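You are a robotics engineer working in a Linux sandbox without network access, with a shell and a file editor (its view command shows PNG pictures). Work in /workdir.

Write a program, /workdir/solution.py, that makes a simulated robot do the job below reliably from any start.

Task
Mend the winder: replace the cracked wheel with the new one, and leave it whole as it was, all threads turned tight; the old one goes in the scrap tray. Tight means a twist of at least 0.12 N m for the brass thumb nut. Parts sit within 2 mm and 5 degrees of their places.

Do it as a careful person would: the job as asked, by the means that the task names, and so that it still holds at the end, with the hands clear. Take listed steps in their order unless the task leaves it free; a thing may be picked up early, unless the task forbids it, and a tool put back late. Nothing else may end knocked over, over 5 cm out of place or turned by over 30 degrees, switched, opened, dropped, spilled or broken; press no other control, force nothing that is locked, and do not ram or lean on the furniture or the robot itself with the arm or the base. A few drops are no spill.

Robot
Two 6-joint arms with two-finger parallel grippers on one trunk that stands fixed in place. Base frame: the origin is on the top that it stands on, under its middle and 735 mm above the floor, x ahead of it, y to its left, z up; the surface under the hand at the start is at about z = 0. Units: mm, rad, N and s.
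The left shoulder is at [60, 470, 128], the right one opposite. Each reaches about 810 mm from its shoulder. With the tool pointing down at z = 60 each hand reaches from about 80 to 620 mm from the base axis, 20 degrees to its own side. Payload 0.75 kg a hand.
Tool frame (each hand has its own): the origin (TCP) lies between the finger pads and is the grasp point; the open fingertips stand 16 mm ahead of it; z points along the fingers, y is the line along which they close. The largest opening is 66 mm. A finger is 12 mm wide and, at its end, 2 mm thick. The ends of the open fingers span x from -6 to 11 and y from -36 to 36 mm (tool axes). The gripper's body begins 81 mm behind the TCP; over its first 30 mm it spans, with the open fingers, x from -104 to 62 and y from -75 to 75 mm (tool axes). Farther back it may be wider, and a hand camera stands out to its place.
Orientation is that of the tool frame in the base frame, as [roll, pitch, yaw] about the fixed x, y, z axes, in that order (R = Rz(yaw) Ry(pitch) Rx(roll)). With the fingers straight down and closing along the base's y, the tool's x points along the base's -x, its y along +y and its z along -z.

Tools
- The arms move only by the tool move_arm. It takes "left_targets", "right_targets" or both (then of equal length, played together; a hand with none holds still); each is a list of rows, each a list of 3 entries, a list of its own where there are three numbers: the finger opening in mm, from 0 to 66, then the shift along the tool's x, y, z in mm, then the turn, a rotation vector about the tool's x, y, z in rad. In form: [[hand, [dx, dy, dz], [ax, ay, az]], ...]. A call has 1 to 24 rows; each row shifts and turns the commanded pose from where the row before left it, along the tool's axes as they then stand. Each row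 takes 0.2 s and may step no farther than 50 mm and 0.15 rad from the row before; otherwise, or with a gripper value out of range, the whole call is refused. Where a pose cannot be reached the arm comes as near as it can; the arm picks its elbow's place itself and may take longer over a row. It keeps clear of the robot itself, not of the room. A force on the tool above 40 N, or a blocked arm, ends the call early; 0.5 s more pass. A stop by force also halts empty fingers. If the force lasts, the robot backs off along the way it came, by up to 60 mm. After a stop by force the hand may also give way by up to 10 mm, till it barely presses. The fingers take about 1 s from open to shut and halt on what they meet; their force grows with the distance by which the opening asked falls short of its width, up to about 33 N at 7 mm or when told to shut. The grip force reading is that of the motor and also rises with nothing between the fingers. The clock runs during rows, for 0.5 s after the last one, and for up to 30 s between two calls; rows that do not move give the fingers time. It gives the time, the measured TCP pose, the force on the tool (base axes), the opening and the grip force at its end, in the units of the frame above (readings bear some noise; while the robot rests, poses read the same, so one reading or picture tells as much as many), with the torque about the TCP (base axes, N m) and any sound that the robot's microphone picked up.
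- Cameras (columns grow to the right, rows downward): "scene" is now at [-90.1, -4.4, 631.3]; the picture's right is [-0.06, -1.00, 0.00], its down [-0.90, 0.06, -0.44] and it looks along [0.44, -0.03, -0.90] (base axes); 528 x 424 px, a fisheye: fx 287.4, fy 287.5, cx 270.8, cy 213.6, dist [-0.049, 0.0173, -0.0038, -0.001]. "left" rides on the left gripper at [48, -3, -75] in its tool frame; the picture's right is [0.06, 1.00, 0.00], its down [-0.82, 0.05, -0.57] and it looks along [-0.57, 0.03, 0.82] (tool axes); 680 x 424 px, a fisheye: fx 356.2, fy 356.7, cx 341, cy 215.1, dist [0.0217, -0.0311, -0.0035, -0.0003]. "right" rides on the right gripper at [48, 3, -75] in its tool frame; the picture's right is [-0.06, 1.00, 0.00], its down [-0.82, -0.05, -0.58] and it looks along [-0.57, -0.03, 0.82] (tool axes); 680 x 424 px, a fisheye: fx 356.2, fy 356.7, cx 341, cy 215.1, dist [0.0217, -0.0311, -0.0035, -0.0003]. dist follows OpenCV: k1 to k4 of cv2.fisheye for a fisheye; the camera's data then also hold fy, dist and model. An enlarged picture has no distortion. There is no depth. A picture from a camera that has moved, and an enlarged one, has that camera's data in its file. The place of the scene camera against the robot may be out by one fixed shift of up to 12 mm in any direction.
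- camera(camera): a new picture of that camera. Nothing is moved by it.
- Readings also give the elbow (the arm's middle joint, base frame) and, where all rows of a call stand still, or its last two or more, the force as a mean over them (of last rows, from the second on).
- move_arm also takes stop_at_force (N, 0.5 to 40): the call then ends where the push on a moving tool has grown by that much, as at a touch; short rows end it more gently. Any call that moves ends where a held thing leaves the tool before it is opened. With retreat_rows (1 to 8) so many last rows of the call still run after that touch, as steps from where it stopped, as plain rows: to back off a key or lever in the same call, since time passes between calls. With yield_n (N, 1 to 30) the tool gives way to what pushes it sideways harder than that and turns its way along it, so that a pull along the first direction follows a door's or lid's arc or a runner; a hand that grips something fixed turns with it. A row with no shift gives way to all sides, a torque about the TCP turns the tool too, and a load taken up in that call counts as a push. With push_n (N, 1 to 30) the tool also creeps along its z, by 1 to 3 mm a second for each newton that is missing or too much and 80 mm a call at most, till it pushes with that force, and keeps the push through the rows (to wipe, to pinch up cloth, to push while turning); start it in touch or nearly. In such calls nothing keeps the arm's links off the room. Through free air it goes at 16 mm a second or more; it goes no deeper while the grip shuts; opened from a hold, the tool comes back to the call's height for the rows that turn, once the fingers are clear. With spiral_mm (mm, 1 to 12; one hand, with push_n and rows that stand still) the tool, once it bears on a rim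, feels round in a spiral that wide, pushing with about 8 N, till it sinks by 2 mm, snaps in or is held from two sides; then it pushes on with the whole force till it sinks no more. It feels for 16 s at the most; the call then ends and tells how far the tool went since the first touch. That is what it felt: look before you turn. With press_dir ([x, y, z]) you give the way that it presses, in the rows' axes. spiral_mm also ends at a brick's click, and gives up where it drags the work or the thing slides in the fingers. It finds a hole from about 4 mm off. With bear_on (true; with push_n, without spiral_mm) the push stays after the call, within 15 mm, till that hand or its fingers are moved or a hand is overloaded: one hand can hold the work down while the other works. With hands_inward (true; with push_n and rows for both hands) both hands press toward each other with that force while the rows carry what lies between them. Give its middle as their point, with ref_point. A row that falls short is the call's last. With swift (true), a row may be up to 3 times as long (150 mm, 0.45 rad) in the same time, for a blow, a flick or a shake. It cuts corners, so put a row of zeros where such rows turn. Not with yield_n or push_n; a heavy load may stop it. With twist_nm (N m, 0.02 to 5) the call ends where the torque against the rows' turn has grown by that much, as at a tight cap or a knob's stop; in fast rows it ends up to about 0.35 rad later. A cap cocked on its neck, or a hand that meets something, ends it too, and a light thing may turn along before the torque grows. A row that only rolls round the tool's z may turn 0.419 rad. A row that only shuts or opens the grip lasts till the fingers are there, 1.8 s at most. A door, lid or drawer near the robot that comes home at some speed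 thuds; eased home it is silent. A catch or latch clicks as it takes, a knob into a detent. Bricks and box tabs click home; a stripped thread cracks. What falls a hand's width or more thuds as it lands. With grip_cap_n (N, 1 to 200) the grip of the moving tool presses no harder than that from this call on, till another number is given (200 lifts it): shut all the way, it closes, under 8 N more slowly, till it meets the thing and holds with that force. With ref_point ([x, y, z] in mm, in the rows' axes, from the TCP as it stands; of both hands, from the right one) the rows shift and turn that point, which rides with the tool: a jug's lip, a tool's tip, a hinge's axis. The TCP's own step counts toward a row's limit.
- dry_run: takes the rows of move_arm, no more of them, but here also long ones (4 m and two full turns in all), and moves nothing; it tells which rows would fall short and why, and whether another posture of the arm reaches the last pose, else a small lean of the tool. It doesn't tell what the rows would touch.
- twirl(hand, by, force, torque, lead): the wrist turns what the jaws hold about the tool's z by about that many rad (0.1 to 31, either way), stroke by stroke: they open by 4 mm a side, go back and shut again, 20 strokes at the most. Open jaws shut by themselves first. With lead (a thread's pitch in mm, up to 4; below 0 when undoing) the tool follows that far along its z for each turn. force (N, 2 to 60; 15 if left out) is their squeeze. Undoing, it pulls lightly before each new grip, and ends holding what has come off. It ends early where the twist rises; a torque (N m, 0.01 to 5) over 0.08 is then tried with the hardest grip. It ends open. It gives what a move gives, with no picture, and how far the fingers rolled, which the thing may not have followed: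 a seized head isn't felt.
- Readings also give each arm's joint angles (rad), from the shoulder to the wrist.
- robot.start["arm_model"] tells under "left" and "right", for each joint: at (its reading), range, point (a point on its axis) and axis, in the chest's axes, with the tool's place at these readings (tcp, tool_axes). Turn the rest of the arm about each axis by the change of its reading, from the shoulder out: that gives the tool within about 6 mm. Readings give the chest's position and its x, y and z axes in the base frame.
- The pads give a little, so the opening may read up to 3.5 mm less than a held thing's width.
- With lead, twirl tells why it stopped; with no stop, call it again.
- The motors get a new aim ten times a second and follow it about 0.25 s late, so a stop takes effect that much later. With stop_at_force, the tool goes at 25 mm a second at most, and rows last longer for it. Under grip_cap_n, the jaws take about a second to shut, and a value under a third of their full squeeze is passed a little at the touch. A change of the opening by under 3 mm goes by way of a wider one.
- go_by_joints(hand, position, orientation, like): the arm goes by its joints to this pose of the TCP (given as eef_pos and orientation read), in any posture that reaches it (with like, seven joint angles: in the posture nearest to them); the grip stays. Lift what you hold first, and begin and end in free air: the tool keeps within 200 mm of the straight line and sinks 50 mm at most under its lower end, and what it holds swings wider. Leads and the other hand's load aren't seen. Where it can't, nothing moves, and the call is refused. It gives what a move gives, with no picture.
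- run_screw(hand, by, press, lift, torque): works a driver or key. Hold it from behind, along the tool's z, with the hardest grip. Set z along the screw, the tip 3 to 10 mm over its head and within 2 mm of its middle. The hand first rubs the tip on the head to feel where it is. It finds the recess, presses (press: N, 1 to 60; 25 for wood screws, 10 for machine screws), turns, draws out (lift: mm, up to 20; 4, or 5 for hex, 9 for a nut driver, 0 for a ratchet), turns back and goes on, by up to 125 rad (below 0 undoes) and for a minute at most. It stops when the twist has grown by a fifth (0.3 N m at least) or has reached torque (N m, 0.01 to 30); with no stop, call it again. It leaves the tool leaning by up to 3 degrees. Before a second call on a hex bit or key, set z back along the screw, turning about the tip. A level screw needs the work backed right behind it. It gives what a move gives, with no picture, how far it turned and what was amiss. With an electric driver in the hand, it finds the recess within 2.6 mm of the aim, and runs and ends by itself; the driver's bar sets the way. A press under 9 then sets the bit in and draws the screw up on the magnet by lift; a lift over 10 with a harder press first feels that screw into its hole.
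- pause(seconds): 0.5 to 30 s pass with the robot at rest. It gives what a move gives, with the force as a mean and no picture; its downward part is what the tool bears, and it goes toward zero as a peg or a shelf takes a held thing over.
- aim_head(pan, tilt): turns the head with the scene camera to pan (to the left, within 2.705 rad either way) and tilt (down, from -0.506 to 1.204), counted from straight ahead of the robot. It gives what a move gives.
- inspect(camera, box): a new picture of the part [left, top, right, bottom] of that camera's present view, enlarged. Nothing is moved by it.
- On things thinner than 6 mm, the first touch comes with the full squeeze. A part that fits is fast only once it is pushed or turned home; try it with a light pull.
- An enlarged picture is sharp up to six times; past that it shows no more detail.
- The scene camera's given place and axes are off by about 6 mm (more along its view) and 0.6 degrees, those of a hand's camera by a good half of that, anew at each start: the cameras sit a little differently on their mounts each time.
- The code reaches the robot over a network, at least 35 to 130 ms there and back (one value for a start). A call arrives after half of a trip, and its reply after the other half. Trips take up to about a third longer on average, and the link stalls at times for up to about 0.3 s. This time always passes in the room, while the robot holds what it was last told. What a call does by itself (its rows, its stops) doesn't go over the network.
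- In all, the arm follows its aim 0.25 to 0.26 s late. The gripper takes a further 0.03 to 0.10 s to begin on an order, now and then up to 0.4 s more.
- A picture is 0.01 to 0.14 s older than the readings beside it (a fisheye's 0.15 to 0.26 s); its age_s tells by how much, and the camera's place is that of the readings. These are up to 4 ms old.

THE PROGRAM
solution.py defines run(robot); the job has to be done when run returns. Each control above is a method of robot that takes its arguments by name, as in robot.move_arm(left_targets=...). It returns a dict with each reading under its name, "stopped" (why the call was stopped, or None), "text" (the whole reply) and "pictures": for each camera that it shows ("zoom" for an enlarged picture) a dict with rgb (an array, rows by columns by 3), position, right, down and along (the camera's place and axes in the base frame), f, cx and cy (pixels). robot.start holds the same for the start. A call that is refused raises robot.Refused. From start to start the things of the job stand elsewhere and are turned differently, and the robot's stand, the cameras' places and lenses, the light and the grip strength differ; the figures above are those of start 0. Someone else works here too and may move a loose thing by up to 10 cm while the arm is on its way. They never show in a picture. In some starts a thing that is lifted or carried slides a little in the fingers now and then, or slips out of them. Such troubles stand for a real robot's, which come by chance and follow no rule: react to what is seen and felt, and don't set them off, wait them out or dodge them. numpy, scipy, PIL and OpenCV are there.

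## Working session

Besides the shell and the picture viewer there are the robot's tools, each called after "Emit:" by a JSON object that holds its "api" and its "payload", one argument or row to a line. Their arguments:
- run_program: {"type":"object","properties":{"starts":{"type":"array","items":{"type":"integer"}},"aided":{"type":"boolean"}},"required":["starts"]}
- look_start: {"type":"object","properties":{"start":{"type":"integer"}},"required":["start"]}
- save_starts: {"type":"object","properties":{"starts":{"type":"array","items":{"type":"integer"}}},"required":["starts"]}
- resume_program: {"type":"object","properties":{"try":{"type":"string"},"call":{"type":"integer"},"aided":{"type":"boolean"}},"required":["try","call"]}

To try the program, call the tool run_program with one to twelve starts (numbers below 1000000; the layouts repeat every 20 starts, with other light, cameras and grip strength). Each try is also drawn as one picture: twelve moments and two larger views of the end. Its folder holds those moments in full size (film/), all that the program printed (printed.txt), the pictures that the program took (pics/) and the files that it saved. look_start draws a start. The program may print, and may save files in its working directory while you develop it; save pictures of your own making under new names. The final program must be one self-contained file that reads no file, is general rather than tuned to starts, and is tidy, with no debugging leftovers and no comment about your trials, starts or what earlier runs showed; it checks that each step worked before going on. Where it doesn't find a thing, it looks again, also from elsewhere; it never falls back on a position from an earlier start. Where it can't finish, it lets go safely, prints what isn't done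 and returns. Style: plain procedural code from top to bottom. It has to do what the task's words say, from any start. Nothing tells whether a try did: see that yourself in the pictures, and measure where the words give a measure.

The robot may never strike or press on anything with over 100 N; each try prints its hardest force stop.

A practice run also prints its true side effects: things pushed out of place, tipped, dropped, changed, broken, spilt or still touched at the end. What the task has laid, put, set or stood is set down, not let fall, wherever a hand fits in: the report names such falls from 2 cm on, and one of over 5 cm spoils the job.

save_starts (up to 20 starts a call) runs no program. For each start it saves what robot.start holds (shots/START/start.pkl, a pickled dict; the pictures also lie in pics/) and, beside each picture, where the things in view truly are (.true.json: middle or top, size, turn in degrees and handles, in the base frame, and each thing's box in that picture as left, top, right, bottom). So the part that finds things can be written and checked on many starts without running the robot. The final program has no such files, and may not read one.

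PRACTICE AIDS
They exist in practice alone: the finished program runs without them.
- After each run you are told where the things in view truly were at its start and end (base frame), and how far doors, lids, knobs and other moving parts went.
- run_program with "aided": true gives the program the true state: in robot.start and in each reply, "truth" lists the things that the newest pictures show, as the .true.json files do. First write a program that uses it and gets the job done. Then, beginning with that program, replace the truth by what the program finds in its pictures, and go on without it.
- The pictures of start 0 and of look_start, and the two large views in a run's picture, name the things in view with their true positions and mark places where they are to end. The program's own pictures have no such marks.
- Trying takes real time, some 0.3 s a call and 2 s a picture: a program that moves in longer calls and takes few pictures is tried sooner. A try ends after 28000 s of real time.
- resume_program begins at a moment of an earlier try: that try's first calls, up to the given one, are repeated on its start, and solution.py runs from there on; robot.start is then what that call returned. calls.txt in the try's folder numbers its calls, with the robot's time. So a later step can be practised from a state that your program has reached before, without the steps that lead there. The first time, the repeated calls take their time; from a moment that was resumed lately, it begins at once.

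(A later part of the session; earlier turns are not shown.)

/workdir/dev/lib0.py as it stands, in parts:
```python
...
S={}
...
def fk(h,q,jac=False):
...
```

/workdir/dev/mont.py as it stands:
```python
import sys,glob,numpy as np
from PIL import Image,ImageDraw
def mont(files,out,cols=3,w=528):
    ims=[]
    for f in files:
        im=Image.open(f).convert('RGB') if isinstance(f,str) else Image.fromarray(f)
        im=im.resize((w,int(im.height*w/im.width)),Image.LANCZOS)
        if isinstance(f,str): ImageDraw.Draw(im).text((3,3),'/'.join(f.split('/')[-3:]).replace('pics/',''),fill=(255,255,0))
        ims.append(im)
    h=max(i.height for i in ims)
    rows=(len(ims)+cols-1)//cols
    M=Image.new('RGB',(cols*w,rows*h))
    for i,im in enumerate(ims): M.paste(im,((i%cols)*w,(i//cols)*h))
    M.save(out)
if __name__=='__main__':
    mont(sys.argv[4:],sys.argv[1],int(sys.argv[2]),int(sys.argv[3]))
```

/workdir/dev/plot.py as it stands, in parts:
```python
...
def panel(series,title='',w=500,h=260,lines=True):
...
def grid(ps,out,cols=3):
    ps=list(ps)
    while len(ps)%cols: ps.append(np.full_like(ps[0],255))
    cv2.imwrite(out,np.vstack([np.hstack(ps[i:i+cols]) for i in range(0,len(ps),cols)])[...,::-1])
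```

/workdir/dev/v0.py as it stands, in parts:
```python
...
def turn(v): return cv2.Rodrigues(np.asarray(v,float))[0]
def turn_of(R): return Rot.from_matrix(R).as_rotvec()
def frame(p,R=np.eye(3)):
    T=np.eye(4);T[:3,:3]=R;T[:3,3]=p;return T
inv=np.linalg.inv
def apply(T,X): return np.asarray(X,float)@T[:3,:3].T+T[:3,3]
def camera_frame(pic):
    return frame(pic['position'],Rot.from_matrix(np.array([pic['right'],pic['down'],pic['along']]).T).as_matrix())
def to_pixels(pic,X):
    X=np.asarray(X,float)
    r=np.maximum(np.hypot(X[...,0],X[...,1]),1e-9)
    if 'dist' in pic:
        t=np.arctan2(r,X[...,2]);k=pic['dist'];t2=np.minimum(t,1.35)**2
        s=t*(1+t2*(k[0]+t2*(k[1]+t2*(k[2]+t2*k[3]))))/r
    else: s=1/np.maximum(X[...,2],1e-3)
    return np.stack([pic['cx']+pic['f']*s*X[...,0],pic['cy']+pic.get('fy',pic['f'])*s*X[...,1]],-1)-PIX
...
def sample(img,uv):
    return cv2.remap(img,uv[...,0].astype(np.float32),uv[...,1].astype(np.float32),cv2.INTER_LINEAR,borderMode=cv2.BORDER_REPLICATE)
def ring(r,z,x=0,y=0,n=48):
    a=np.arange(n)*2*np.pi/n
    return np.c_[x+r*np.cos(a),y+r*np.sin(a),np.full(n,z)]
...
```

View /workdir/pics/a.png

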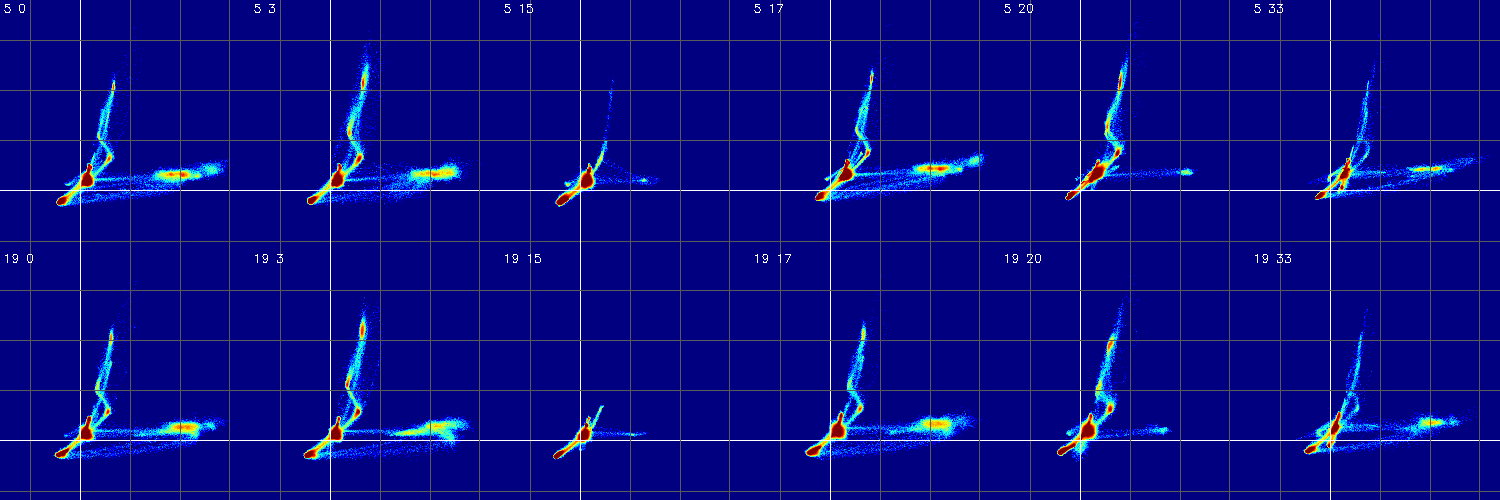

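```bash
cd /workdir; cat > dev/v1.py <<'E'
from v0 import *
M=dict(x0=-80.,x1=90.,y0=-47.,y1=63.,top=55.,rr=5.,dx=-58.,dy=46.,dz=57.,dr=11.,hr=18.,hz=73.,br=3.2,bz=88.,kx=74.,ky=48.,kz=70.,kr=4.5)
def soft(v,a,b): return np.clip((v-a)/(b-a),0,1)
def colours(pic):
    if 'c' in pic: return pic['c']
    img=cv2.GaussianBlur(pic['rgb'].astype(np.float32),(0,0),.8)
    f=np.log(img+3);a=f[...,0]-f[...,1];b=f[...,1]-f[...,2];lum=f.mean(2)
    aa,bb,ll=a[::3,::3],b[::3,::3],lum[::3,::3]
    a0,b0=.06,.1
    for r in(.2,.12,.08,.06):
        m=(np.hypot(aa-a0,bb-b0)<r)&(ll>4.3)&(ll<5.5)
        if m.sum()>30: a0,b0=np.median(aa[m]),np.median(bb[m])
    a=a-a0;b=b-b0
    c=dict(img=img,a=a,b=b,lum=lum)
    c['blue']=soft(-a-b,.15,.32)
    c['red']=soft(a-.6*np.abs(b),.25,.5)
    c['brass']=soft(b,.55,.8)*soft(a,.75,.55)
    c['yellow']=soft(b-a,.08,.25)*soft(b,.2,.3)
    c['brown']=soft(a,.08,.15)*soft(b-a,.22,.08)*(1-c['red'])
    c['dark']=soft(lum,4.35,4.05)*(1-c['blue'])*(1-c['red'])*(1-c['yellow'])
    c['pale']=soft(lum,4.05,4.35)*(1-c['blue'])*(1-c['red'])*soft(b,.45,.3)
    c['ground']=np.maximum(c['blue'],c['red'])
    c['lit']=lum-4;c['unlit']=5-lum
    pic['c']=c
    return c
def circle(r,z,x=0,y=0,n=40):
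    X=ring(r,z,x,y,n);return X,ring(1,0,n=n)[:,[1,0,2]]*[-1,1,1]
def body_edges(eye,M=M,step=3.):
    Xs=[];Ts=[];r=M['rr']
    for n,d,lo,hi in(((1,0),M['x1'],-38,54),((-1,0),-M['x0'],-54,38),((0,1),M['y1'],-81,71),((0,-1),-M['y0'],-71,81)):
        n=np.array([*n,0.]);t=np.cross([0,0,1],n)
        axis=n*(d-r)+[0,0,M['top']-r]
        v=np.array([(eye-axis)@n,eye[2]-axis[2]])
        ang=np.arctan2(v[1],v[0])-np.arccos(r/np.hypot(*v))
        s=np.arange(lo,hi,step)
        X=axis+r*(np.cos(ang)*n+[0,0,np.sin(ang)])+s[:,None]*t
        if eye@n>d: X=X*np.nan
        Xs.append(X);Ts.append(np.tile(t,(len(s),1)))
    return np.vstack(Xs),np.vstack(Ts)
def winder_sets(eye,M=M):
    return [(*body_edges(eye,M),'pale','ground'),(*circle(M['dr'],M['dz'],M['dx'],M['dy'],20),'red','pale'),(*circle(M['hr'],M['hz']),'yellow','brown'),(*circle(M['br'],M['bz'],n=16),'hole',None),(*circle(M['kr'],M['kz'],M['kx'],M['ky'],12),'dark','pale')]
def match(pic,T,sets,reach):
    """T: object->camera. Returns per sample: found pixel, normal, ok."""
    c=colours(pic);H,W=c['lum'].shape;out=[]
    s=np.arange(-reach-4,reach+4.1,.5)
    for X,t,ci,co in sets:
        ok=np.isfinite(X[:,0]);X=np.nan_to_num(X)
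        u=to_pixels(pic,apply(T,X));d=to_pixels(pic,apply(T,X+.1*t))-u
        n=np.c_[-d[:,1],d[:,0]]/np.maximum(np.linalg.norm(d,axis=1),1e-9)[:,None]
        P=u[:,None]+s[None,:,None]*n[:,None]
        inside=(P[...,0]>1)&(P[...,0]<W-2)&(P[...,1]>1)&(P[...,1]<H-2)
        if ci=='hole':
            L=sample(c['lum'],P);score=soft(L[:,12:]-L[:,:-12],.1,.5)*sample(c['brass'],P)[:,12:]
            if reach>8: ok&=False
        else:
            A=gaussian_filter1d(sample(c[ci],P)*inside,1.5,axis=1);B=gaussian_filter1d(sample(c[co],P)*inside,1.5,axis=1)
            score=np.minimum(A[:,:-12],B[:,12:])
            if ci=='dark' and reach>8: ok&=False
        g=np.linalg.norm(gaussian_filter1d(np.sqrt(sample(c['img'],P)),1.2,axis=1,order=1),axis=2)[:,6:-6]
        q=(score>.4)*score*g*(1-.4*np.abs(s[6:-6])/(reach+1))
        k=np.clip(q.argmax(1),3,q.shape[1]-4);i=np.arange(len(X))
        ok&=q.max(1)>0
        k=k+np.stack([g[i,k+j] for j in range(-2,3)],1).argmax(1)-2
        a,b,e=g[i,k-1],g[i,k],g[i,k+1]
        off=s[6:-6][k]+.5*np.clip(.5*(a-e)/np.minimum(a-2*b+e,-1e-6),-1,1)
        out.append((u+off[:,None]*n,n,ok))
    return [np.concatenate(v) for v in zip(*out)]
def delta(d,pivot):
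    R=turn(d[3:]);return frame(d[:3]+pivot-R@pivot,R)
def fit(pic,T0,model,reaches=(45,25,12,6,3,3),sigma=(15,15,15,.08,.08,.08),pivot=(0,0,70)):
    d=np.zeros(6);pivot=np.array(pivot,float);prior=np.diag(1/np.array(sigma)**2)
    for reach in reaches:
        T=T0@delta(d,pivot);sets=model(inv(T)[:3,3])
        U,N,ok=match(pic,T,sets,reach)
        X=np.vstack([s[0] for s in sets])[ok];u,n=U[ok],N[ok]
        res=lambda d:((to_pixels(pic,apply(T0@delta(d,pivot),X))-u)*n).sum(1)
        for scale in np.geomspace(reach,max(.5,reach/15),6):
            r=res(d);J=np.stack([(res(d+e*1e-4)-r)/1e-4 for e in np.eye(6)],1)
            w=1/(1+(r/scale)**2)**2/max(scale,1)**2
            A=J.T@(J*w[:,None])+prior
            d=d-np.linalg.solve(A,J.T@(w*r)+prior@d)
    r=res(d);good=np.zeros(len(ok),bool);good[ok]=np.abs(r)<1.2
    return dict(T=T0@delta(d,pivot),d=d,U=U,N=N,ok=ok,good=good,rms=np.sqrt(np.mean(np.minimum(r**2,1.44))) if len(r) else 9,sd=np.sqrt(np.diag(inv(A))),sets=sets)
def draw(pic,F,k=2):
    im=cv2.resize(pic['rgb'],None,fx=k,fy=k,interpolation=cv2.INTER_CUBIC)
    for f in F if isinstance(F,list) else [F]:
        X=np.vstack([s[0] for s in f['sets']]);m=np.isfinite(X[:,0])
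        for u,g,o in zip(to_pixels(pic,apply(f['T'],X[m])),f['good'][m],f['ok'][m]):
            if np.abs(u).max()<5000: cv2.circle(im,tuple(int(v) for v in (u+.5)*k),2,(0,255,0) if g else (255,0,0) if o else (0,0,255),-1)
    return im
E
cat > dev/ba.py <<'E'
import sys;sys.path.insert(0,'dev')
from v1 import *
import v0
from mont import mont
D=[]
for run in('005_start0','007_start5','007_start19'):
    L=pickle.load(open(f'runs/{run}/log.pkl','rb'))
    T={t['name']:t for l in L for t in l['truth']}
    W=frame([*T['brass thumb nut']['centre'][:2],0],turn([0,0,np.radians(T['bench winder']['yaw'])]))
    for i,l in enumerate(L):
        if l['cam']=='scene' or np.hypot(*(np.array(l['read'][l['cam']+'_eef_pos'])-W[:3,3])[:2])>60: continue
        D.append(dict(l=l,W=W,name=f'{run} {i} {l["cam"]}',pic=l['pic'],T0=inv(camera_frame(l['pic']))@W))
keys=[k for k in M if k not in('bz','x1','y1')]
for it in range(3):
    prev=None
    for d in D:
        z='dist' not in d['pic']
        d['F']=fit(d['pic'],prev if z else d['T0'],winder_sets,(12,6,5) if z else (45,25,12,6,4));prev=d['F']['T']
    def res(x):
        m=dict(M);m.update(zip(keys,x));m['x1']=m['x0']+170;m['y1']=m['y0']+110;out=[]
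        for i,d in enumerate(D):
            F=d['F'];T=F['T']@delta(x[len(keys)+6*i:][:6],np.array([0,0,70.]))
            X=np.vstack([s[0] for s in winder_sets(inv(F['T'])[:3,3],m)])[F['ok']]
            out.append(np.nan_to_num(((to_pixels(d['pic'],apply(T,X))-F['U'][F['ok']])*F['N'][F['ok']]).sum(1)))
        return np.concatenate(out)
    x0=np.r_[[M[k] for k in keys],np.zeros(6*len(D))]
    n=[d['F']['ok'].sum() for d in D];sp=np.zeros((sum(n),len(x0)),bool);sp[:,:len(keys)]=1
    for i in range(len(D)): sp[sum(n[:i]):sum(n[:i+1]),len(keys)+6*i:len(keys)+6*i+6]=1
    r=least_squares(res,x0,loss='cauchy',f_scale=.5,jac_sparsity=sp,x_scale='jac',max_nfev=25)
    M.update(zip(keys,r.x));M['x1']=M['x0']+170;M['y1']=M['y0']+110
    print({k:round(float(v),2) for k,v in M.items()},np.median(np.abs(r.fun)))
for d in D:
    F=d['F'];l=d['l'];h=l['cam']
    Tr=frame(l['read'][h+'_eef_pos'],Rot.from_euler('xyz',l['read'][h+'_orientation']).as_matrix())
    C=inv(Tr)@camera_frame(d['pic']);Tt=d['W']@inv(F['T'])@inv(C)
    print(d['name'],F['good'].sum(),F['ok'].sum(),'%.2f'%F['rms'],'dp',Tt[:3,3]-Tr[:3,3],'dr',np.degrees(turn_of(Tt[:3,:3]@Tr[:3,:3].T)),'yaw %.1f z %d'%(l['read'][h+'_orientation'][2],Tr[2,3]),C[:3,3])
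mont([draw(D[i]['pic'],D[i]['F']) for i in(3,5,9,20)],'pics/a.png',2,800)
E
time python dev/ba.py
```

```text
{'x0': -80.0, 'x1': 90.0, 'y0': -47.0, 'y1': 63.0, 'top': 55.0, 'rr': 5.0, 'dx': -58.0, 'dy': 46.0, 'dz': 57.0, 'dr': 11.0, 'hr': 18.0, 'hz': 73.0, 'br': 3.2, 'bz': 88.0, 'kx': 73.33, 'ky': 47.73, 'kz': 69.27, 'kr': 5.02} 0.20734431780544404
{'x0': -80.0, 'x1': 90.0, 'y0': -47.0, 'y1': 63.0, 'top': 55.0, 'rr': 5.0, 'dx': -58.0, 'dy': 46.0, 'dz': 57.0, 'dr': 11.0, 'hr': 18.0, 'hz': 73.0, 'br': 3.2, 'bz': 88.0, 'kx': 73.33, 'ky': 43.31, 'kz': 69.27, 'kr': 5.02} 0.20899184412919702
{'x0': -80.01, 'x1': 89.99, 'y0': -47.02, 'y1': 62.98, 'top': 54.83, 'rr': 5.06, 'dx': -58.8, 'dy': 43.96, 'dz': 57.12, 'dr': 10.62, 'hr': 18.93, 'hz': 74.57, 'br': 3.03, 'bz': 88.0, 'kx': 71.17, 'ky': 43.85, 'kz': 66.7, 'kr': 4.35} 0.14039253181387076
005_start0 0 left 153 197 0.65 dp [-0.52  1.66  2.34] dr [ 1.94 -2.81  2.26] yaw 1.4 z 220 [ 47.94  -3.   -74.71]
005_start0 1 left 145 199 0.66 dp [0.07 2.69 2.58] dr [ 1.87 -2.74  1.66] yaw 1.4 z 168 [ 47.42  -2.74 -74.8 ]
005_start0 2 left 126 176 0.70 dp [-0.14  2.39  3.15] dr [ 2.11 -2.78  1.33] yaw 1.4 z 128 [ 47.93  -2.53 -75.1 ]
005_start0 3 left 114 159 0.67 dp [0.24 2.46 3.09] dr [ 2.14 -2.63  1.12] yaw 1.5 z 107 [ 47.88  -2.99 -74.86]
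005_start0 4 left 103 142 0.68 dp [ 0.96 -2.62  1.36] dr [ 1.95 -2.75  0.4 ] yaw 3.0 z 119 [ 48.    -2.85 -74.93]
005_start0 5 left 113 165 0.71 dp [ 5.77 -3.64  2.9 ] dr [ 2.22 -3.08  1.03] yaw -1.7 z 129 [ 47.92  -2.72 -74.95]
007_start5 0 left 125 179 0.70 dp [-3.49  1.33  3.61] dr [ 1.25 -3.41 -0.6 ] yaw 3.1 z 198 [ 47.58  -3.6  -75.3 ]
007_start5 1 left 143 196 0.66 dp [1.99 1.89 3.02] dr [ 1.01 -2.98 -0.43] yaw 1.8 z 198 [ 47.89  -3.03 -75.48]
007_start5 2 left 144 194 0.64 dp [2.77 1.84 4.11] dr [ 0.96 -2.99 -1.29] yaw 1.8 z 140 [ 48.    -2.88 -75.13]
007_start5 3 left 118 166 0.70 dp [2.76 0.58 3.94] dr [ 1.23 -3.03 -1.63] yaw 1.8 z 115 [ 47.91  -2.59 -74.84]
007_start5 4 left 91 121 0.67 dp [2.19 0.77 4.41] dr [ 1.31 -3.13 -1.7 ] yaw 1.8 z 115 [ 47.91  -2.59 -74.84]
007_start5 5 left 134 186 0.70 dp [0.57 1.13 4.41] dr [ 0.97 -2.77 -1.5 ] yaw 2.5 z 123 [ 48.41  -2.71 -74.62]
007_start5 6 left 78 108 0.66 dp [-0.64  0.24  3.95] dr [ 1.26 -3.4  -1.48] yaw 2.5 z 123 [ 48.41  -2.71 -74.62]
007_start5 7 left 126 168 0.64 dp [ 6.08 -0.08  3.88] dr [ 1.15 -2.52 -1.5 ] yaw 1.1 z 125 [ 47.87  -2.9  -74.82]
007_start5 8 left 75 104 0.68 dp [ 5.97 -1.28  4.42] dr [ 1.73 -2.63 -1.81] yaw 1.1 z 125 [ 47.87  -2.9  -74.82]
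007_start5 9 left 150 184 0.60 dp [3.69 1.05 4.38] dr [ 1.22 -2.93 -1.93] yaw 1.8 z 132 [ 47.98  -2.92 -74.86]
007_start5 10 left 106 142 0.65 dp [1.61 2.57 3.52] dr [ 0.7  -2.89 -0.47] yaw 1.8 z 138 [ 47.82  -2.75 -74.86]
007_start5 17 right 141 193 0.70 dp [ 7.21 -4.66 -5.39] dr [-1.18 -1.04  6.11] yaw -3.1 z 199 [ 47.33   4.07 -75.24]
007_start5 18 right 130 186 0.69 dp [ 3.49  2.72 -4.96] dr [-1.05 -0.92  5.96] yaw -1.3 z 197 [ 47.93   2.89 -74.46]
007_start5 19 right 117 172 0.71 dp [ 3.32  2.16 -4.7 ] dr [-0.95 -0.89  6.28] yaw -1.3 z 139 [ 48.01   2.7  -74.15]
007_start5 20 right 115 162 0.70 dp [ 2.95  2.88 -4.71] dr [-1.23 -0.94  6.45] yaw -1.3 z 115 [ 47.98   2.36 -74.25]
007_start5 21 right 77 106 0.65 dp [ 3.76  2.87 -3.65] dr [-1.69 -0.85  6.65] yaw -1.3 z 115 [ 47.98   2.36 -74.25]
007_start5 22 right 120 163 0.66 dp [ 0.79  1.14 -5.02] dr [-1.12 -0.56  6.39] yaw -0.6 z 121 [ 48.17   2.38 -74.64]
007_start5 23 right 64 95 0.76 dp [ 0.36  1.44 -8.29] dr [-0.33  0.39  5.78] yaw -0.6 z 121 [ 48.17   2.39 -74.74]
007_start5 24 right 119 179 0.74 dp [ 5.75  1.1  -4.73] dr [-1.06 -1.04  6.32] yaw -2.0 z 124 [ 47.76   2.73 -74.58]
007_start5 25 right 67 100 0.72 dp [ 5.37  1.57 -4.45] dr [-1.41 -1.28  6.17] yaw -2.0 z 124 [ 47.76   2.73 -74.58]
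007_start5 26 right 136 170 0.61 dp [ 3.93  2.28 -4.91] dr [-1.14 -0.73  6.52] yaw -1.3 z 132 [ 47.97   2.89 -74.65]
007_start5 27 right 107 152 0.75 dp [ 3.42  0.08 -3.99] dr [ 0.15 -0.9   5.88] yaw -1.3 z 137 [ 48.17   2.66 -74.28]
007_start19 0 left 126 186 0.70 dp [ 7.05  1.12 -6.23] dr [ 0.41 -1.48 -1.4 ] yaw 3.1 z 197 [ 47.83  -3.2  -75.16]
007_start19 1 left 133 183 0.65 dp [-0.91 -6.47 -7.65] dr [-0.07 -1.54 -1.52] yaw 1.6 z 197 [ 47.95  -2.89 -75.29]
007_start19 2 left 135 181 0.65 dp [-0.56 -5.78 -7.44] dr [ 0.01 -1.45 -1.72] yaw 1.6 z 140 [ 48.05  -3.05 -74.83]
007_start19 3 left 123 162 0.63 dp [-1.25 -6.54 -7.32] dr [ 0.12 -1.57 -1.74] yaw 1.6 z 118 [ 47.81  -2.86 -74.83]
007_start19 4 left 91 119 0.65 dp [-1.21 -6.22 -6.82] dr [ 0.32 -1.53 -1.9 ] yaw 1.6 z 118 [ 47.81  -2.86 -74.83]
007_start19 5 left 126 182 0.72 dp [ 2.98 -5.83 -6.87] dr [ 0.42 -0.93 -1.68] yaw 2.3 z 125 [ 47.91  -3.02 -74.91]
007_start19 6 left 69 95 0.66 dp [ 1.78 -6.25 -7.26] dr [ 0.55 -1.56 -1.66] yaw 2.3 z 125 [ 47.91  -3.02 -74.91]
007_start19 7 left 122 161 0.63 dp [-2.73 -4.24 -7.03] dr [-0.14 -1.19 -1.55] yaw 0.9 z 126 [ 47.94  -3.03 -74.85]
007_start19 8 left 67 98 0.78 dp [ -3.07  -4.49 -11.22] dr [-1.45 -0.03 -1.1 ] yaw 0.9 z 126 [ 47.94  -3.03 -74.85]
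007_start19 9 left 145 185 0.61 dp [-0.26 -6.01 -7.15] dr [ 0.11 -1.35 -1.84] yaw 1.6 z 134 [ 47.91  -2.8  -74.82]
007_start19 10 left 97 129 0.69 dp [-1.26 -3.35 -6.73] dr [-1.   -1.47 -1.57] yaw 1.6 z 136 [ 47.74  -3.05 -74.57]
007_start19 17 right 165 218 0.66 dp [-0.97 -0.62  4.67] dr [ 1.38  0.74 -2.28] yaw -3.1 z 197 [ 47.8    3.82 -74.53]
007_start19 18 right 128 183 0.68 dp [-3.13  1.54  4.89] dr [ 1.86  0.39 -2.37] yaw -1.5 z 198 [ 47.75   3.08 -74.2 ]
007_start19 19 right 117 176 0.72 dp [-2.69  1.33  4.82] dr [ 1.81  0.52 -2.51] yaw -1.5 z 144 [ 47.56   2.82 -74.38]
007_start19 20 right 115 170 0.71 dp [-2.98  1.66  5.14] dr [ 1.77  0.56 -2.58] yaw -1.5 z 123 [ 47.83   2.72 -74.2 ]
007_start19 21 right 83 121 0.73 dp [-2.65  2.44  5.58] dr [ 1.16  0.52 -2.52] yaw -1.5 z 123 [ 47.82   2.82 -74.2 ]
007_start19 22 right 116 165 0.68 dp [-2.02  1.23  5.1 ] dr [ 1.6   0.69 -2.59] yaw -0.8 z 126 [ 47.75   2.84 -74.3 ]
007_start19 23 right 67 99 0.71 dp [-1.6   2.45  5.19] dr [ 1.08  0.74 -2.42] yaw -0.8 z 126 [ 47.75   2.84 -74.3 ]
007_start19 24 right 134 185 0.70 dp [-2.16  2.34  5.48] dr [ 1.44  0.76 -2.79] yaw -2.2 z 127 [ 47.79   3.22 -74.06]
007_start19 25 right 82 124 0.74 dp [-3.16  2.57  5.22] dr [ 1.25  0.14 -2.72] yaw -2.2 z 127 [ 47.79   3.22 -74.06]
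007_start19 26 right 145 182 0.61 dp [-3.67  1.84  4.9 ] dr [ 1.77  0.28 -2.7 ] yaw -1.5 z 134 [ 47.84   2.91 -74.37]
007_start19 27 right 104 146 0.72 dp [-2.1  -1.93  5.58] dr [ 3.1   0.65 -2.47] yaw -1.5 z 138 [ 47.5    2.96 -74.05]
real	0m59.127s
user	0m48.266s
sys	0m1.994s
```

View /workdir/pics/a.png

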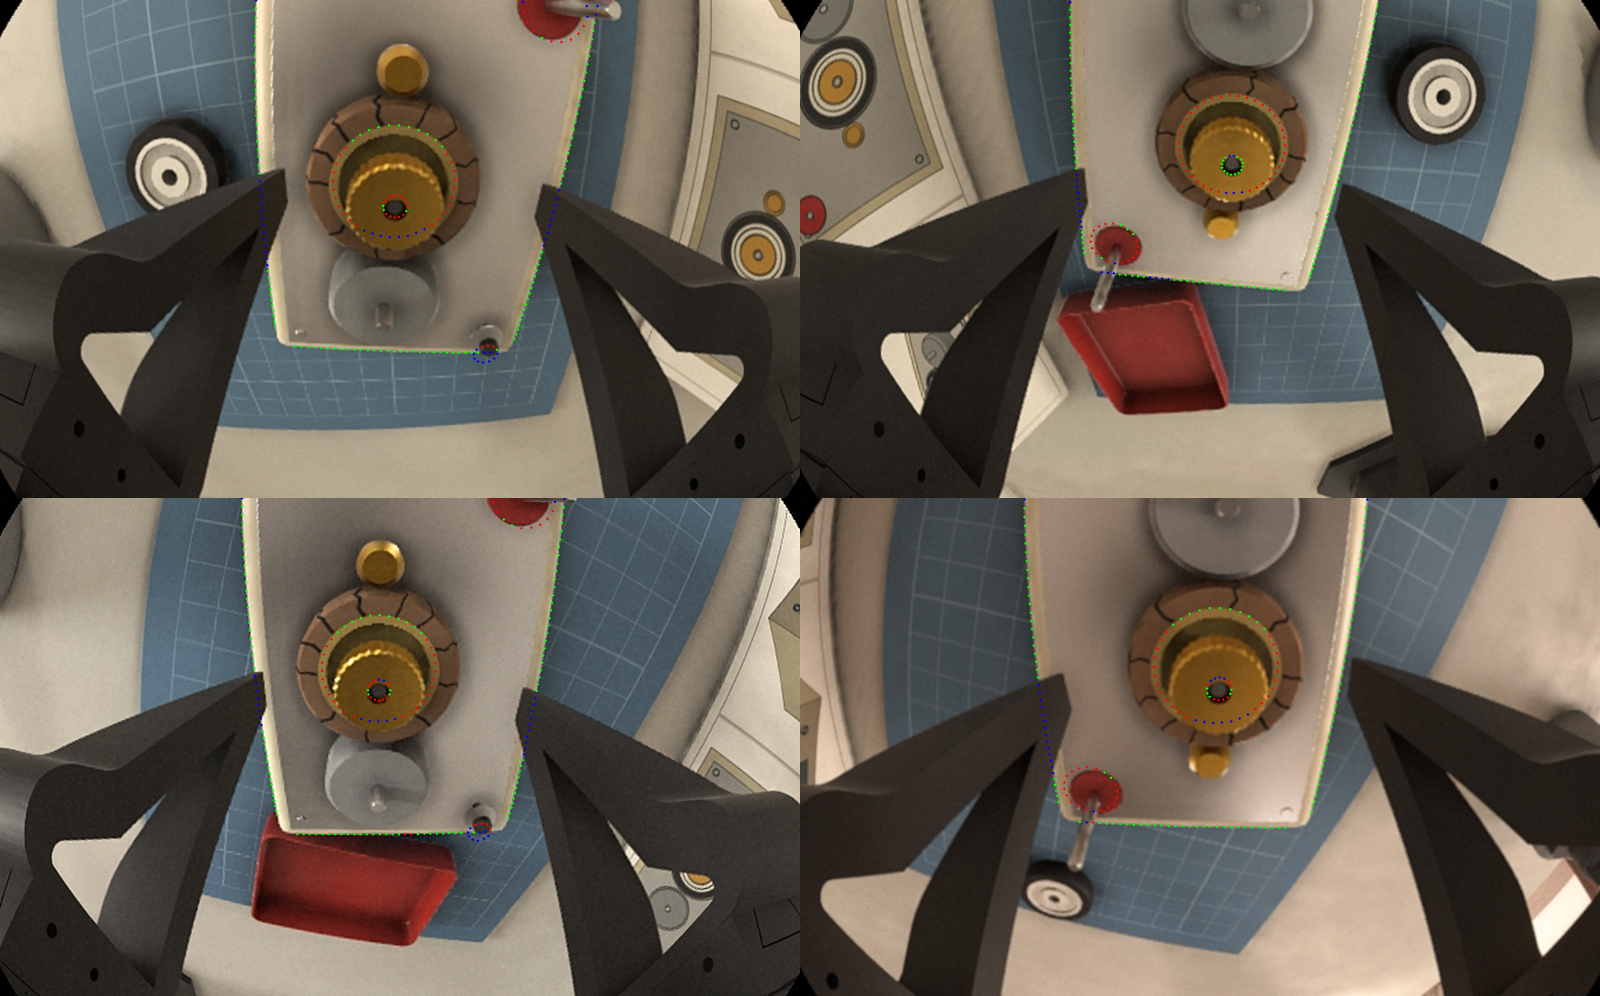

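```bash
cd /workdir; python - <<'E'
s=open('dev/ba.py').read()
a=s.index("    r=least_squares");b=s.index("    M.update")
s=s[:a]+'''    x=x0.copy();K=len(keys)
    for sc in(3,2,1,.6,.5):
        f=res(x);J=np.zeros((len(f),len(x)))
        for j in range(K):
            e=np.zeros(len(x));e[j]=1e-4;J[:,j]=(res(x+e)-f)/1e-4
        for j in range(6):
            e=np.zeros(len(x));e[K+j::6]=1e-5;J[:,K+j::6]=sp[:,K+j::6]*((res(x+e)-f)/1e-5)[:,None]
        w=1/(1+(f/sc)**2);x-=np.linalg.solve(J.T@(J*w[:,None])+.1*np.eye(len(x)),J.T@(w*f))
    class r: x=x;fun=f
'''+s[b:]
s=s.replace("    print(d['name']","    if 'start5' in d['name'] and 'left' in d['name']: print(d['name']").replace(",C[:3,3])\n",")\n")
s=s.replace("D=[]","v0.PIX=float(sys.argv[1]);D=[]")
open('dev/ba.py','w').write(s)
E
python dev/ba.py 0 | tail -n +3 & python dev/ba.py 0.5 | sed -n 3p; wait
python - <<'E'
import sys;sys.path.insert(0,'dev')
from v0 import *
from mont import mont
ims=[]
for h in('left','right'):
    Cs=[]
    for s in range(20):
        r=pickle.load(open(f'shots/{s}/start.pkl','rb'))
        Tr=frame(r[h+'_eef_pos'],Rot.from_euler('xyz',r[h+'_orientation']).as_matrix())
        Cs.append(inv(Tr)@camera_frame(r['pictures'][h]))
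        if s<2: ims.append(cv2.resize(r['pictures'][h]['rgb'][120:424,130:560],None,fx=2,fy=2,interpolation=cv2.INTER_CUBIC))
    np.set_printoptions(precision=4);print(np.mean(Cs,0)[:3],np.std(Cs,0)[:3,3],np.std(Cs,0)[:3,:3].max())
mont([np.uint8(255*(i/255)**.6) for i in ims],'pics/a.png',2,800)
E
```

```text
{'x0': -80.03, 'x1': 89.97, 'y0': -47.01, 'y1': 62.99, 'top': 53.72, 'rr': 4.51, 'dx': -58.93, 'dy': 44.01, 'dz': 56.16, 'dr': 10.82, 'hr': 19.02, 'hz': 73.73, 'br': 3.1, 'bz': 88.0, 'kx': 73.88, 'ky': 46.89, 'kz': 68.37, 'kr': 8.22} 0.1329065018618234
{'x0': -80.03, 'x1': 89.97, 'y0': -47.01, 'y1': 62.99, 'top': 53.6, 'rr': 4.39, 'dx': -58.94, 'dy': 44.03, 'dz': 56.1, 'dr': 10.82, 'hr': 19.02, 'hz': 73.72, 'br': 3.1, 'bz': 88.0, 'kx': 72.93, 'ky': 45.68, 'kz': 68.79, 'kr': 7.33} 0.13386797335956574
007_start5 0 left 172 176 0.29 dp [-3.3   1.28  2.75] dr [ 1.27 -3.33 -0.59] yaw 3.1 z 198
007_start5 1 left 185 188 0.25 dp [2.08 1.5  2.19] dr [ 1.16 -2.94 -0.41] yaw 1.8 z 198
007_start5 2 left 186 189 0.25 dp [2.87 1.43 3.19] dr [ 1.12 -2.94 -1.29] yaw 1.8 z 140
007_start5 3 left 160 172 0.38 dp [2.62 1.36 3.07] dr [ 1.03 -3.02 -1.65] yaw 1.8 z 115
007_start5 4 left 123 138 0.46 dp [2.36 1.63 3.5 ] dr [ 1.03 -2.95 -1.72] yaw 1.8 z 115
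007_start5 5 left 179 189 0.36 dp [-0.33  1.14  3.  ] dr [ 1.02 -3.35 -1.53] yaw 2.5 z 123
007_start5 6 left 119 128 0.42 dp [-0.81  1.17  2.98] dr [ 0.95 -3.44 -1.64] yaw 2.5 z 123
007_start5 7 left 163 170 0.36 dp [ 5.62 -0.62  3.15] dr [ 1.43 -2.83 -1.56] yaw 1.1 z 125
007_start5 8 left 116 121 0.40 dp [ 5.64 -0.18  3.46] dr [ 1.36 -2.74 -1.61] yaw 1.1 z 125
007_start5 9 left 181 189 0.34 dp [3.48 1.2  3.55] dr [ 1.26 -2.99 -1.91] yaw 1.8 z 132
007_start5 10 left 137 140 0.26 dp [1.66 2.17 2.59] dr [ 0.9  -2.86 -0.45] yaw 1.8 z 138
[[  0.0598  -0.8168  -0.5738  47.9706]
 [  0.9982   0.049    0.0343  -2.8387]
 [  0.0001  -0.5748   0.8183 -74.8786]] [0.1496 0.202  0.1437] 0.0010509950313469416
[[ -0.0598  -0.8167  -0.574   47.8712]
 [  0.9982  -0.0489  -0.0344   2.8619]
 [  0.      -0.575    0.8182 -74.3096]] [0.2176 0.2048 0.1455] 0.0013418200886464362
```

View /workdir/pics/a.png

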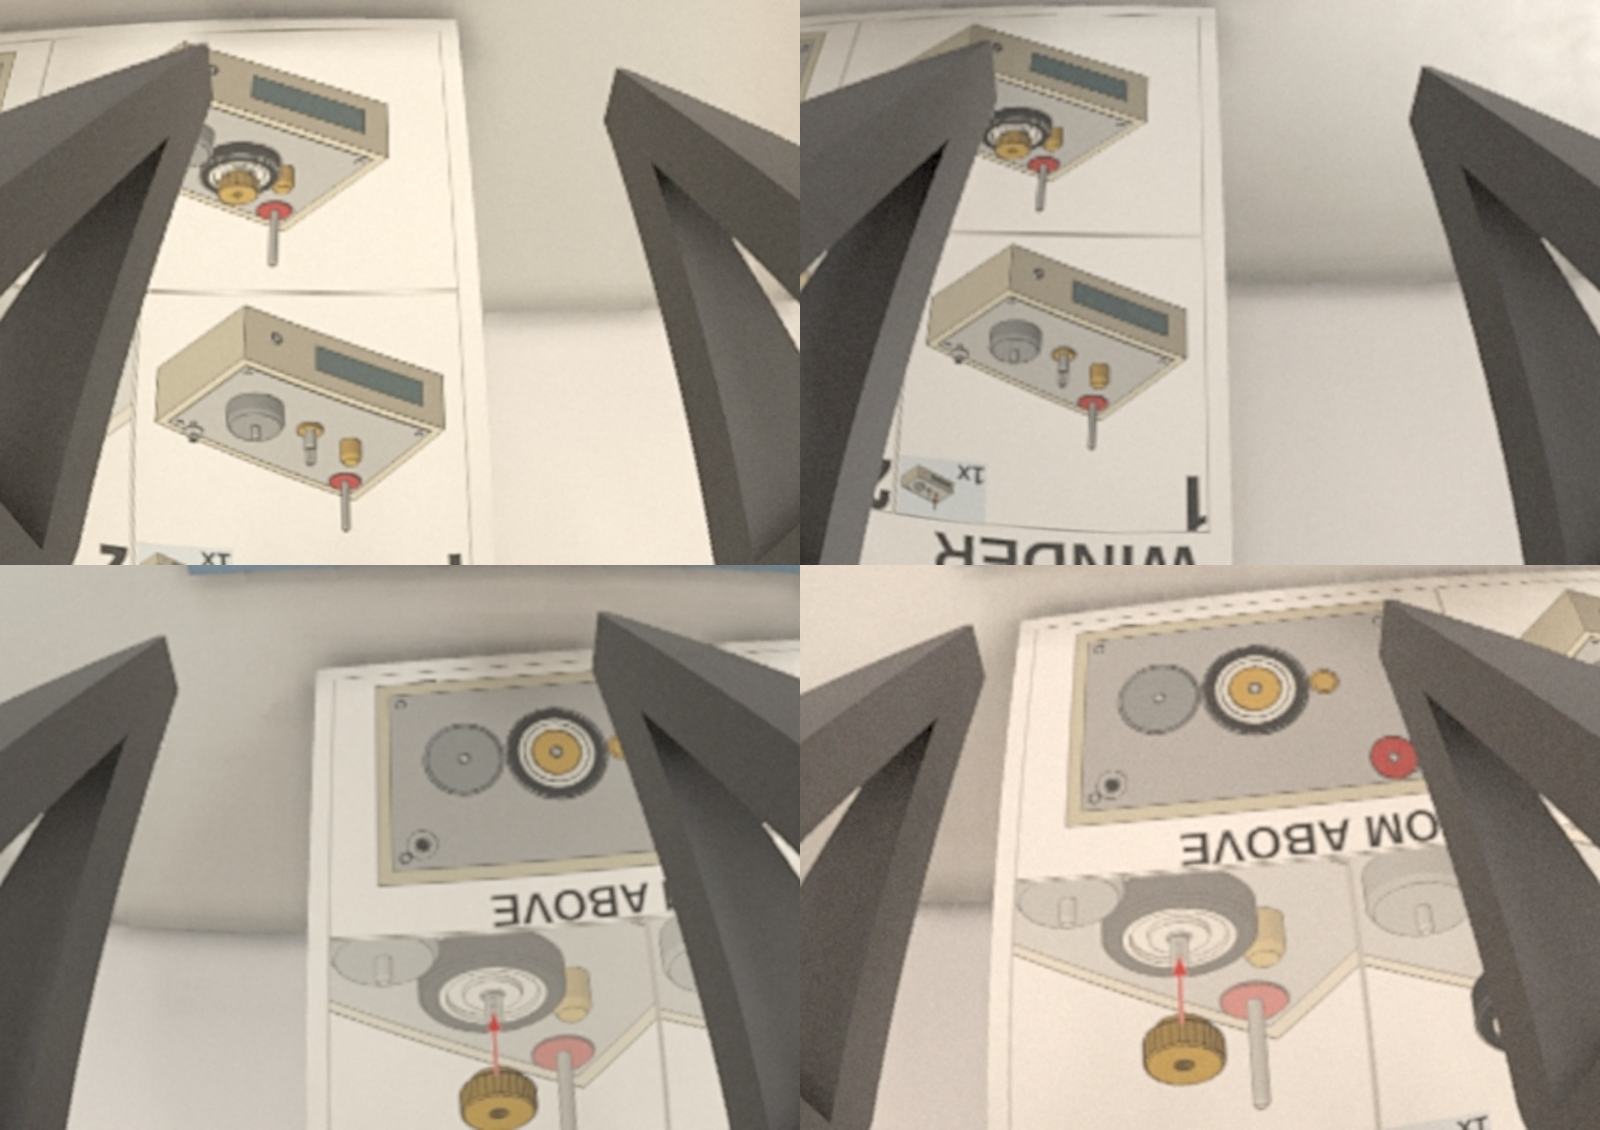

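```bash
cd /workdir; cat > dev/bf.py <<'E'
import sys;sys.path.insert(0,'dev')
from v1 import *
from mont import mont
def fingers(m,w):
    xa,xb,zt,k,yo,kx,ky=m
    Xs=[];Ts=[]
    for s in(1,-1):
        h=w/2
        for p,d,ts,sg in(((xa,h,zt),(xb-xa,0,0),np.linspace(.15,.85,8),1),((xb,h,zt),(-k,0,-1),np.linspace(2,50,16),1),((xa,h+yo,zt),(kx,ky,-1),np.linspace(2,30,14),-1)):
            p=np.array(p)*[1,s,1];d=np.array(d)*[1,s,1]
            Xs.append(p+ts[:,None]*d);Ts.append(np.tile(d/np.linalg.norm(d)*sg*s,(len(ts),1)))
    return [(np.vstack(Xs),np.vstack(Ts),'fdark','flit')]
D=[]
for h in('left','right'):
    for s in range(20):
        r=pickle.load(open(f'shots/{s}/start.pkl','rb'));p=r['pictures'][h]
        Tr=frame(r[h+'_eef_pos'],Rot.from_euler('xyz',r[h+'_orientation']).as_matrix())
        c=colours(p);top=np.percentile(c['lum'],80);c['fdark']=soft(c['lum'],top-.45,top-.8);c['flit']=1-c['fdark']
        D.append(dict(pic=p,T0=inv(camera_frame(p))@Tr,w=r[h+'_gripper_width']))
m=np.array([6,-6,16,.25,2,.25,.5])
sig=np.array([3,3,3,.006,.006,.006])
for it in range(4):
    for d in D:
        d['piv']=inv(d['T0'])[:3,3]
        d['F']=fit(d['pic'],d['T0'],lambda e:fingers(m,d['w']),(30,20) if it<2 else (30,12,5),sig,d['piv'])
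    def res(x):
        out=[]
        for i,d in enumerate(D):
            F=d['F'];e=x[7+6*i:][:6];T=d['T0']@delta(e,d['piv'])
            X=fingers(x[:7],d['w'])[0][0][F['ok']]
            out.append(((to_pixels(d['pic'],apply(T,X))-F['U'][F['ok']])*F['N'][F['ok']]).sum(1))
        return np.concatenate(out)
    x=np.r_[m,np.concatenate([d['F']['d'] for d in D])];K=7
    n=[d['F']['ok'].sum() for d in D];sp=np.zeros((sum(n),len(x)),bool)
    for i in range(len(D)): sp[sum(n[:i]):sum(n[:i+1]),K+6*i:K+6*i+6]=1
    P=np.diag(np.r_[np.zeros(7),np.tile(1/sig**2,len(D))])
    for sc in(10,5,3,2,1,.6,.5):
        f=res(x);J=np.zeros((len(f),len(x)))
        for j in range(K):
            e=np.zeros(len(x));e[j]=1e-4;J[:,j]=(res(x+e)-f)/1e-4
        for j in range(6):
            e=np.zeros(len(x));e[K+j::6]=1e-5;J[:,K+j::6]=sp[:,K+j::6]*((res(x+e)-f)/1e-5)[:,None]
        w=1/(1+(f/sc)**2);x-=np.linalg.solve(J.T@(J*w[:,None])+P+.01*np.eye(len(x)),J.T@(w*f)+P@x)
    m=x[:7];np.set_printoptions(precision=3);print(m,np.median(np.abs(f)))
e=x[7:].reshape(-1,6);print(e[:20].mean(0),e[20:].mean(0),e.std(0),np.abs(e).max(0));print([int(d['F']['good'].sum()) for d in D])
mont([draw(D[i]['pic'],D[i]['F']) for i in(3,25)],'pics/a.png',2,800)
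E
python dev/bf.py
```

```text
[ 9.517 -1.125 16.632  0.159 -4.018  0.22   0.345] 0.19507741099100206
[ 9.229 -1.223 16.078  0.168 -0.835  0.245  0.284] 0.149502313213683
[ 9.486 -1.257 16.067  0.168 -1.663  0.243  0.291] 0.13610540641989843
[ 9.6   -1.256 16.067  0.168 -2.054  0.237  0.309] 0.13394296479858406
[ 0.085  0.01  -0.072 -0.003 -0.     0.001] [-0.091  0.199  0.048  0.005  0.    -0.001] [2.149 1.746 3.529 0.006 0.003 0.003] [7.663 3.78  9.332 0.016 0.009 0.007]
[69, 59, 73, 67, 69, 56, 71, 74, 73, 66, 57, 65, 73, 67, 52, 67, 65, 71, 73, 72, 73, 71, 68, 69, 72, 51, 74, 63, 72, 72, 53, 72, 73, 67, 54, 50, 71, 70, 70, 71]
```

View /workdir/pics/a.png

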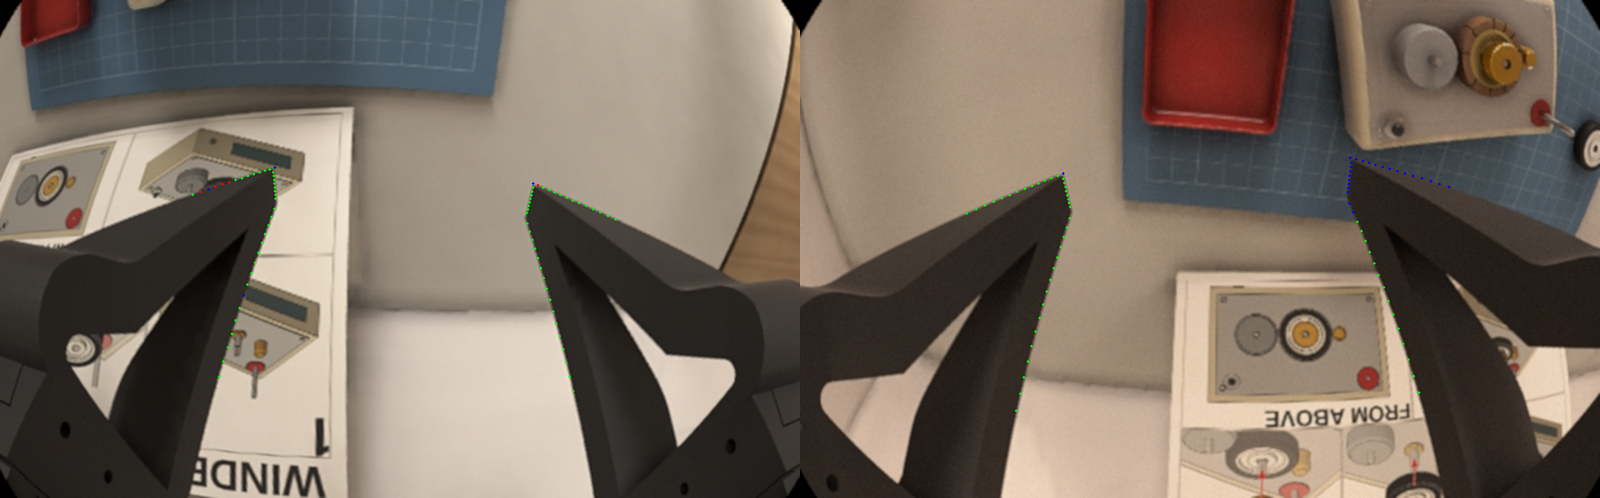

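```bash
cd /workdir; python - <<'E'
import sys;sys.path.insert(0,'dev')
from plot import *
from lib0 import *
np.set_printoptions(precision=3)
DD=[pickle.load(open(f'runs/006_start{s}/id.pkl','rb')) for s in(0,1)]
for m,c,d in DD:
    S['model']=m;S['chest']=c
    for o in d:
        J=fk(o['h'],o['q'],True)[2];J[:3]/=1000
        o['tau']=-J.T@np.r_[o['r'][o['h']+'_contact_force'],o['r'][o['h']+'_wrist_torque']]
D=[d[2][2:] for d in DD]
ps=[]
for j in (0,1,2):
    ps.append(panel([([1e3*(o['qc'][j]-o['q'][j]) for o in d],[o['tau'][j] for o in d]) for d in D],f'tau vs qc-q {j}',lines=False,h=220))
for j in (0,1,2):
    ps.append(panel([([1e3*(o['q'][j]-p['q'][j]) for p,o in zip(d,d[1:]) if o['tag'][0]!='dith'],[o['tau'][j] for o in d[1:] if o['tag'][0]!='dith']) for d in D],f'tau vs moved {j}',lines=False,h=220))
for j in range(6):
    se=[]
    for d in D:
        e=np.array([o['qc'][j]-o['q'][j] for o in d]);t=np.array([o['tau'][j] for o in d])
        k=np.polyfit(e,t,1);print(j,k,np.std(t-np.polyval(k,e)))
        se.append(([o['r']['time_s'] for o in d],t-np.polyval(k,e)))
    if j<3: ps.append(panel(se,f'resid {j}',h=220))
grid(ps,'pics/a.png')
E
```

```text
0 [28.701 -0.022] 0.2547552158338447
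0 [12.517  0.032] 0.26101119614843776
1 [-7.487 -0.403] 0.5933179686491185
1 [-5.423 -0.371] 0.5987264569338983
2 [95.439 -1.303] 1.4181965951238167
2 [125.333  -0.998] 1.266154214342359
3 [18.126 -0.031] 0.12155545643196702
3 [18.479 -0.017] 0.12043644273329787
4 [18.914  0.583] 1.196499213440431
4 [-0.039  0.073] 1.131747751252635
5 [ 6.884 -0.014] 0.04103804056514063
5 [ 9.147 -0.027] 0.039053565385863236
```

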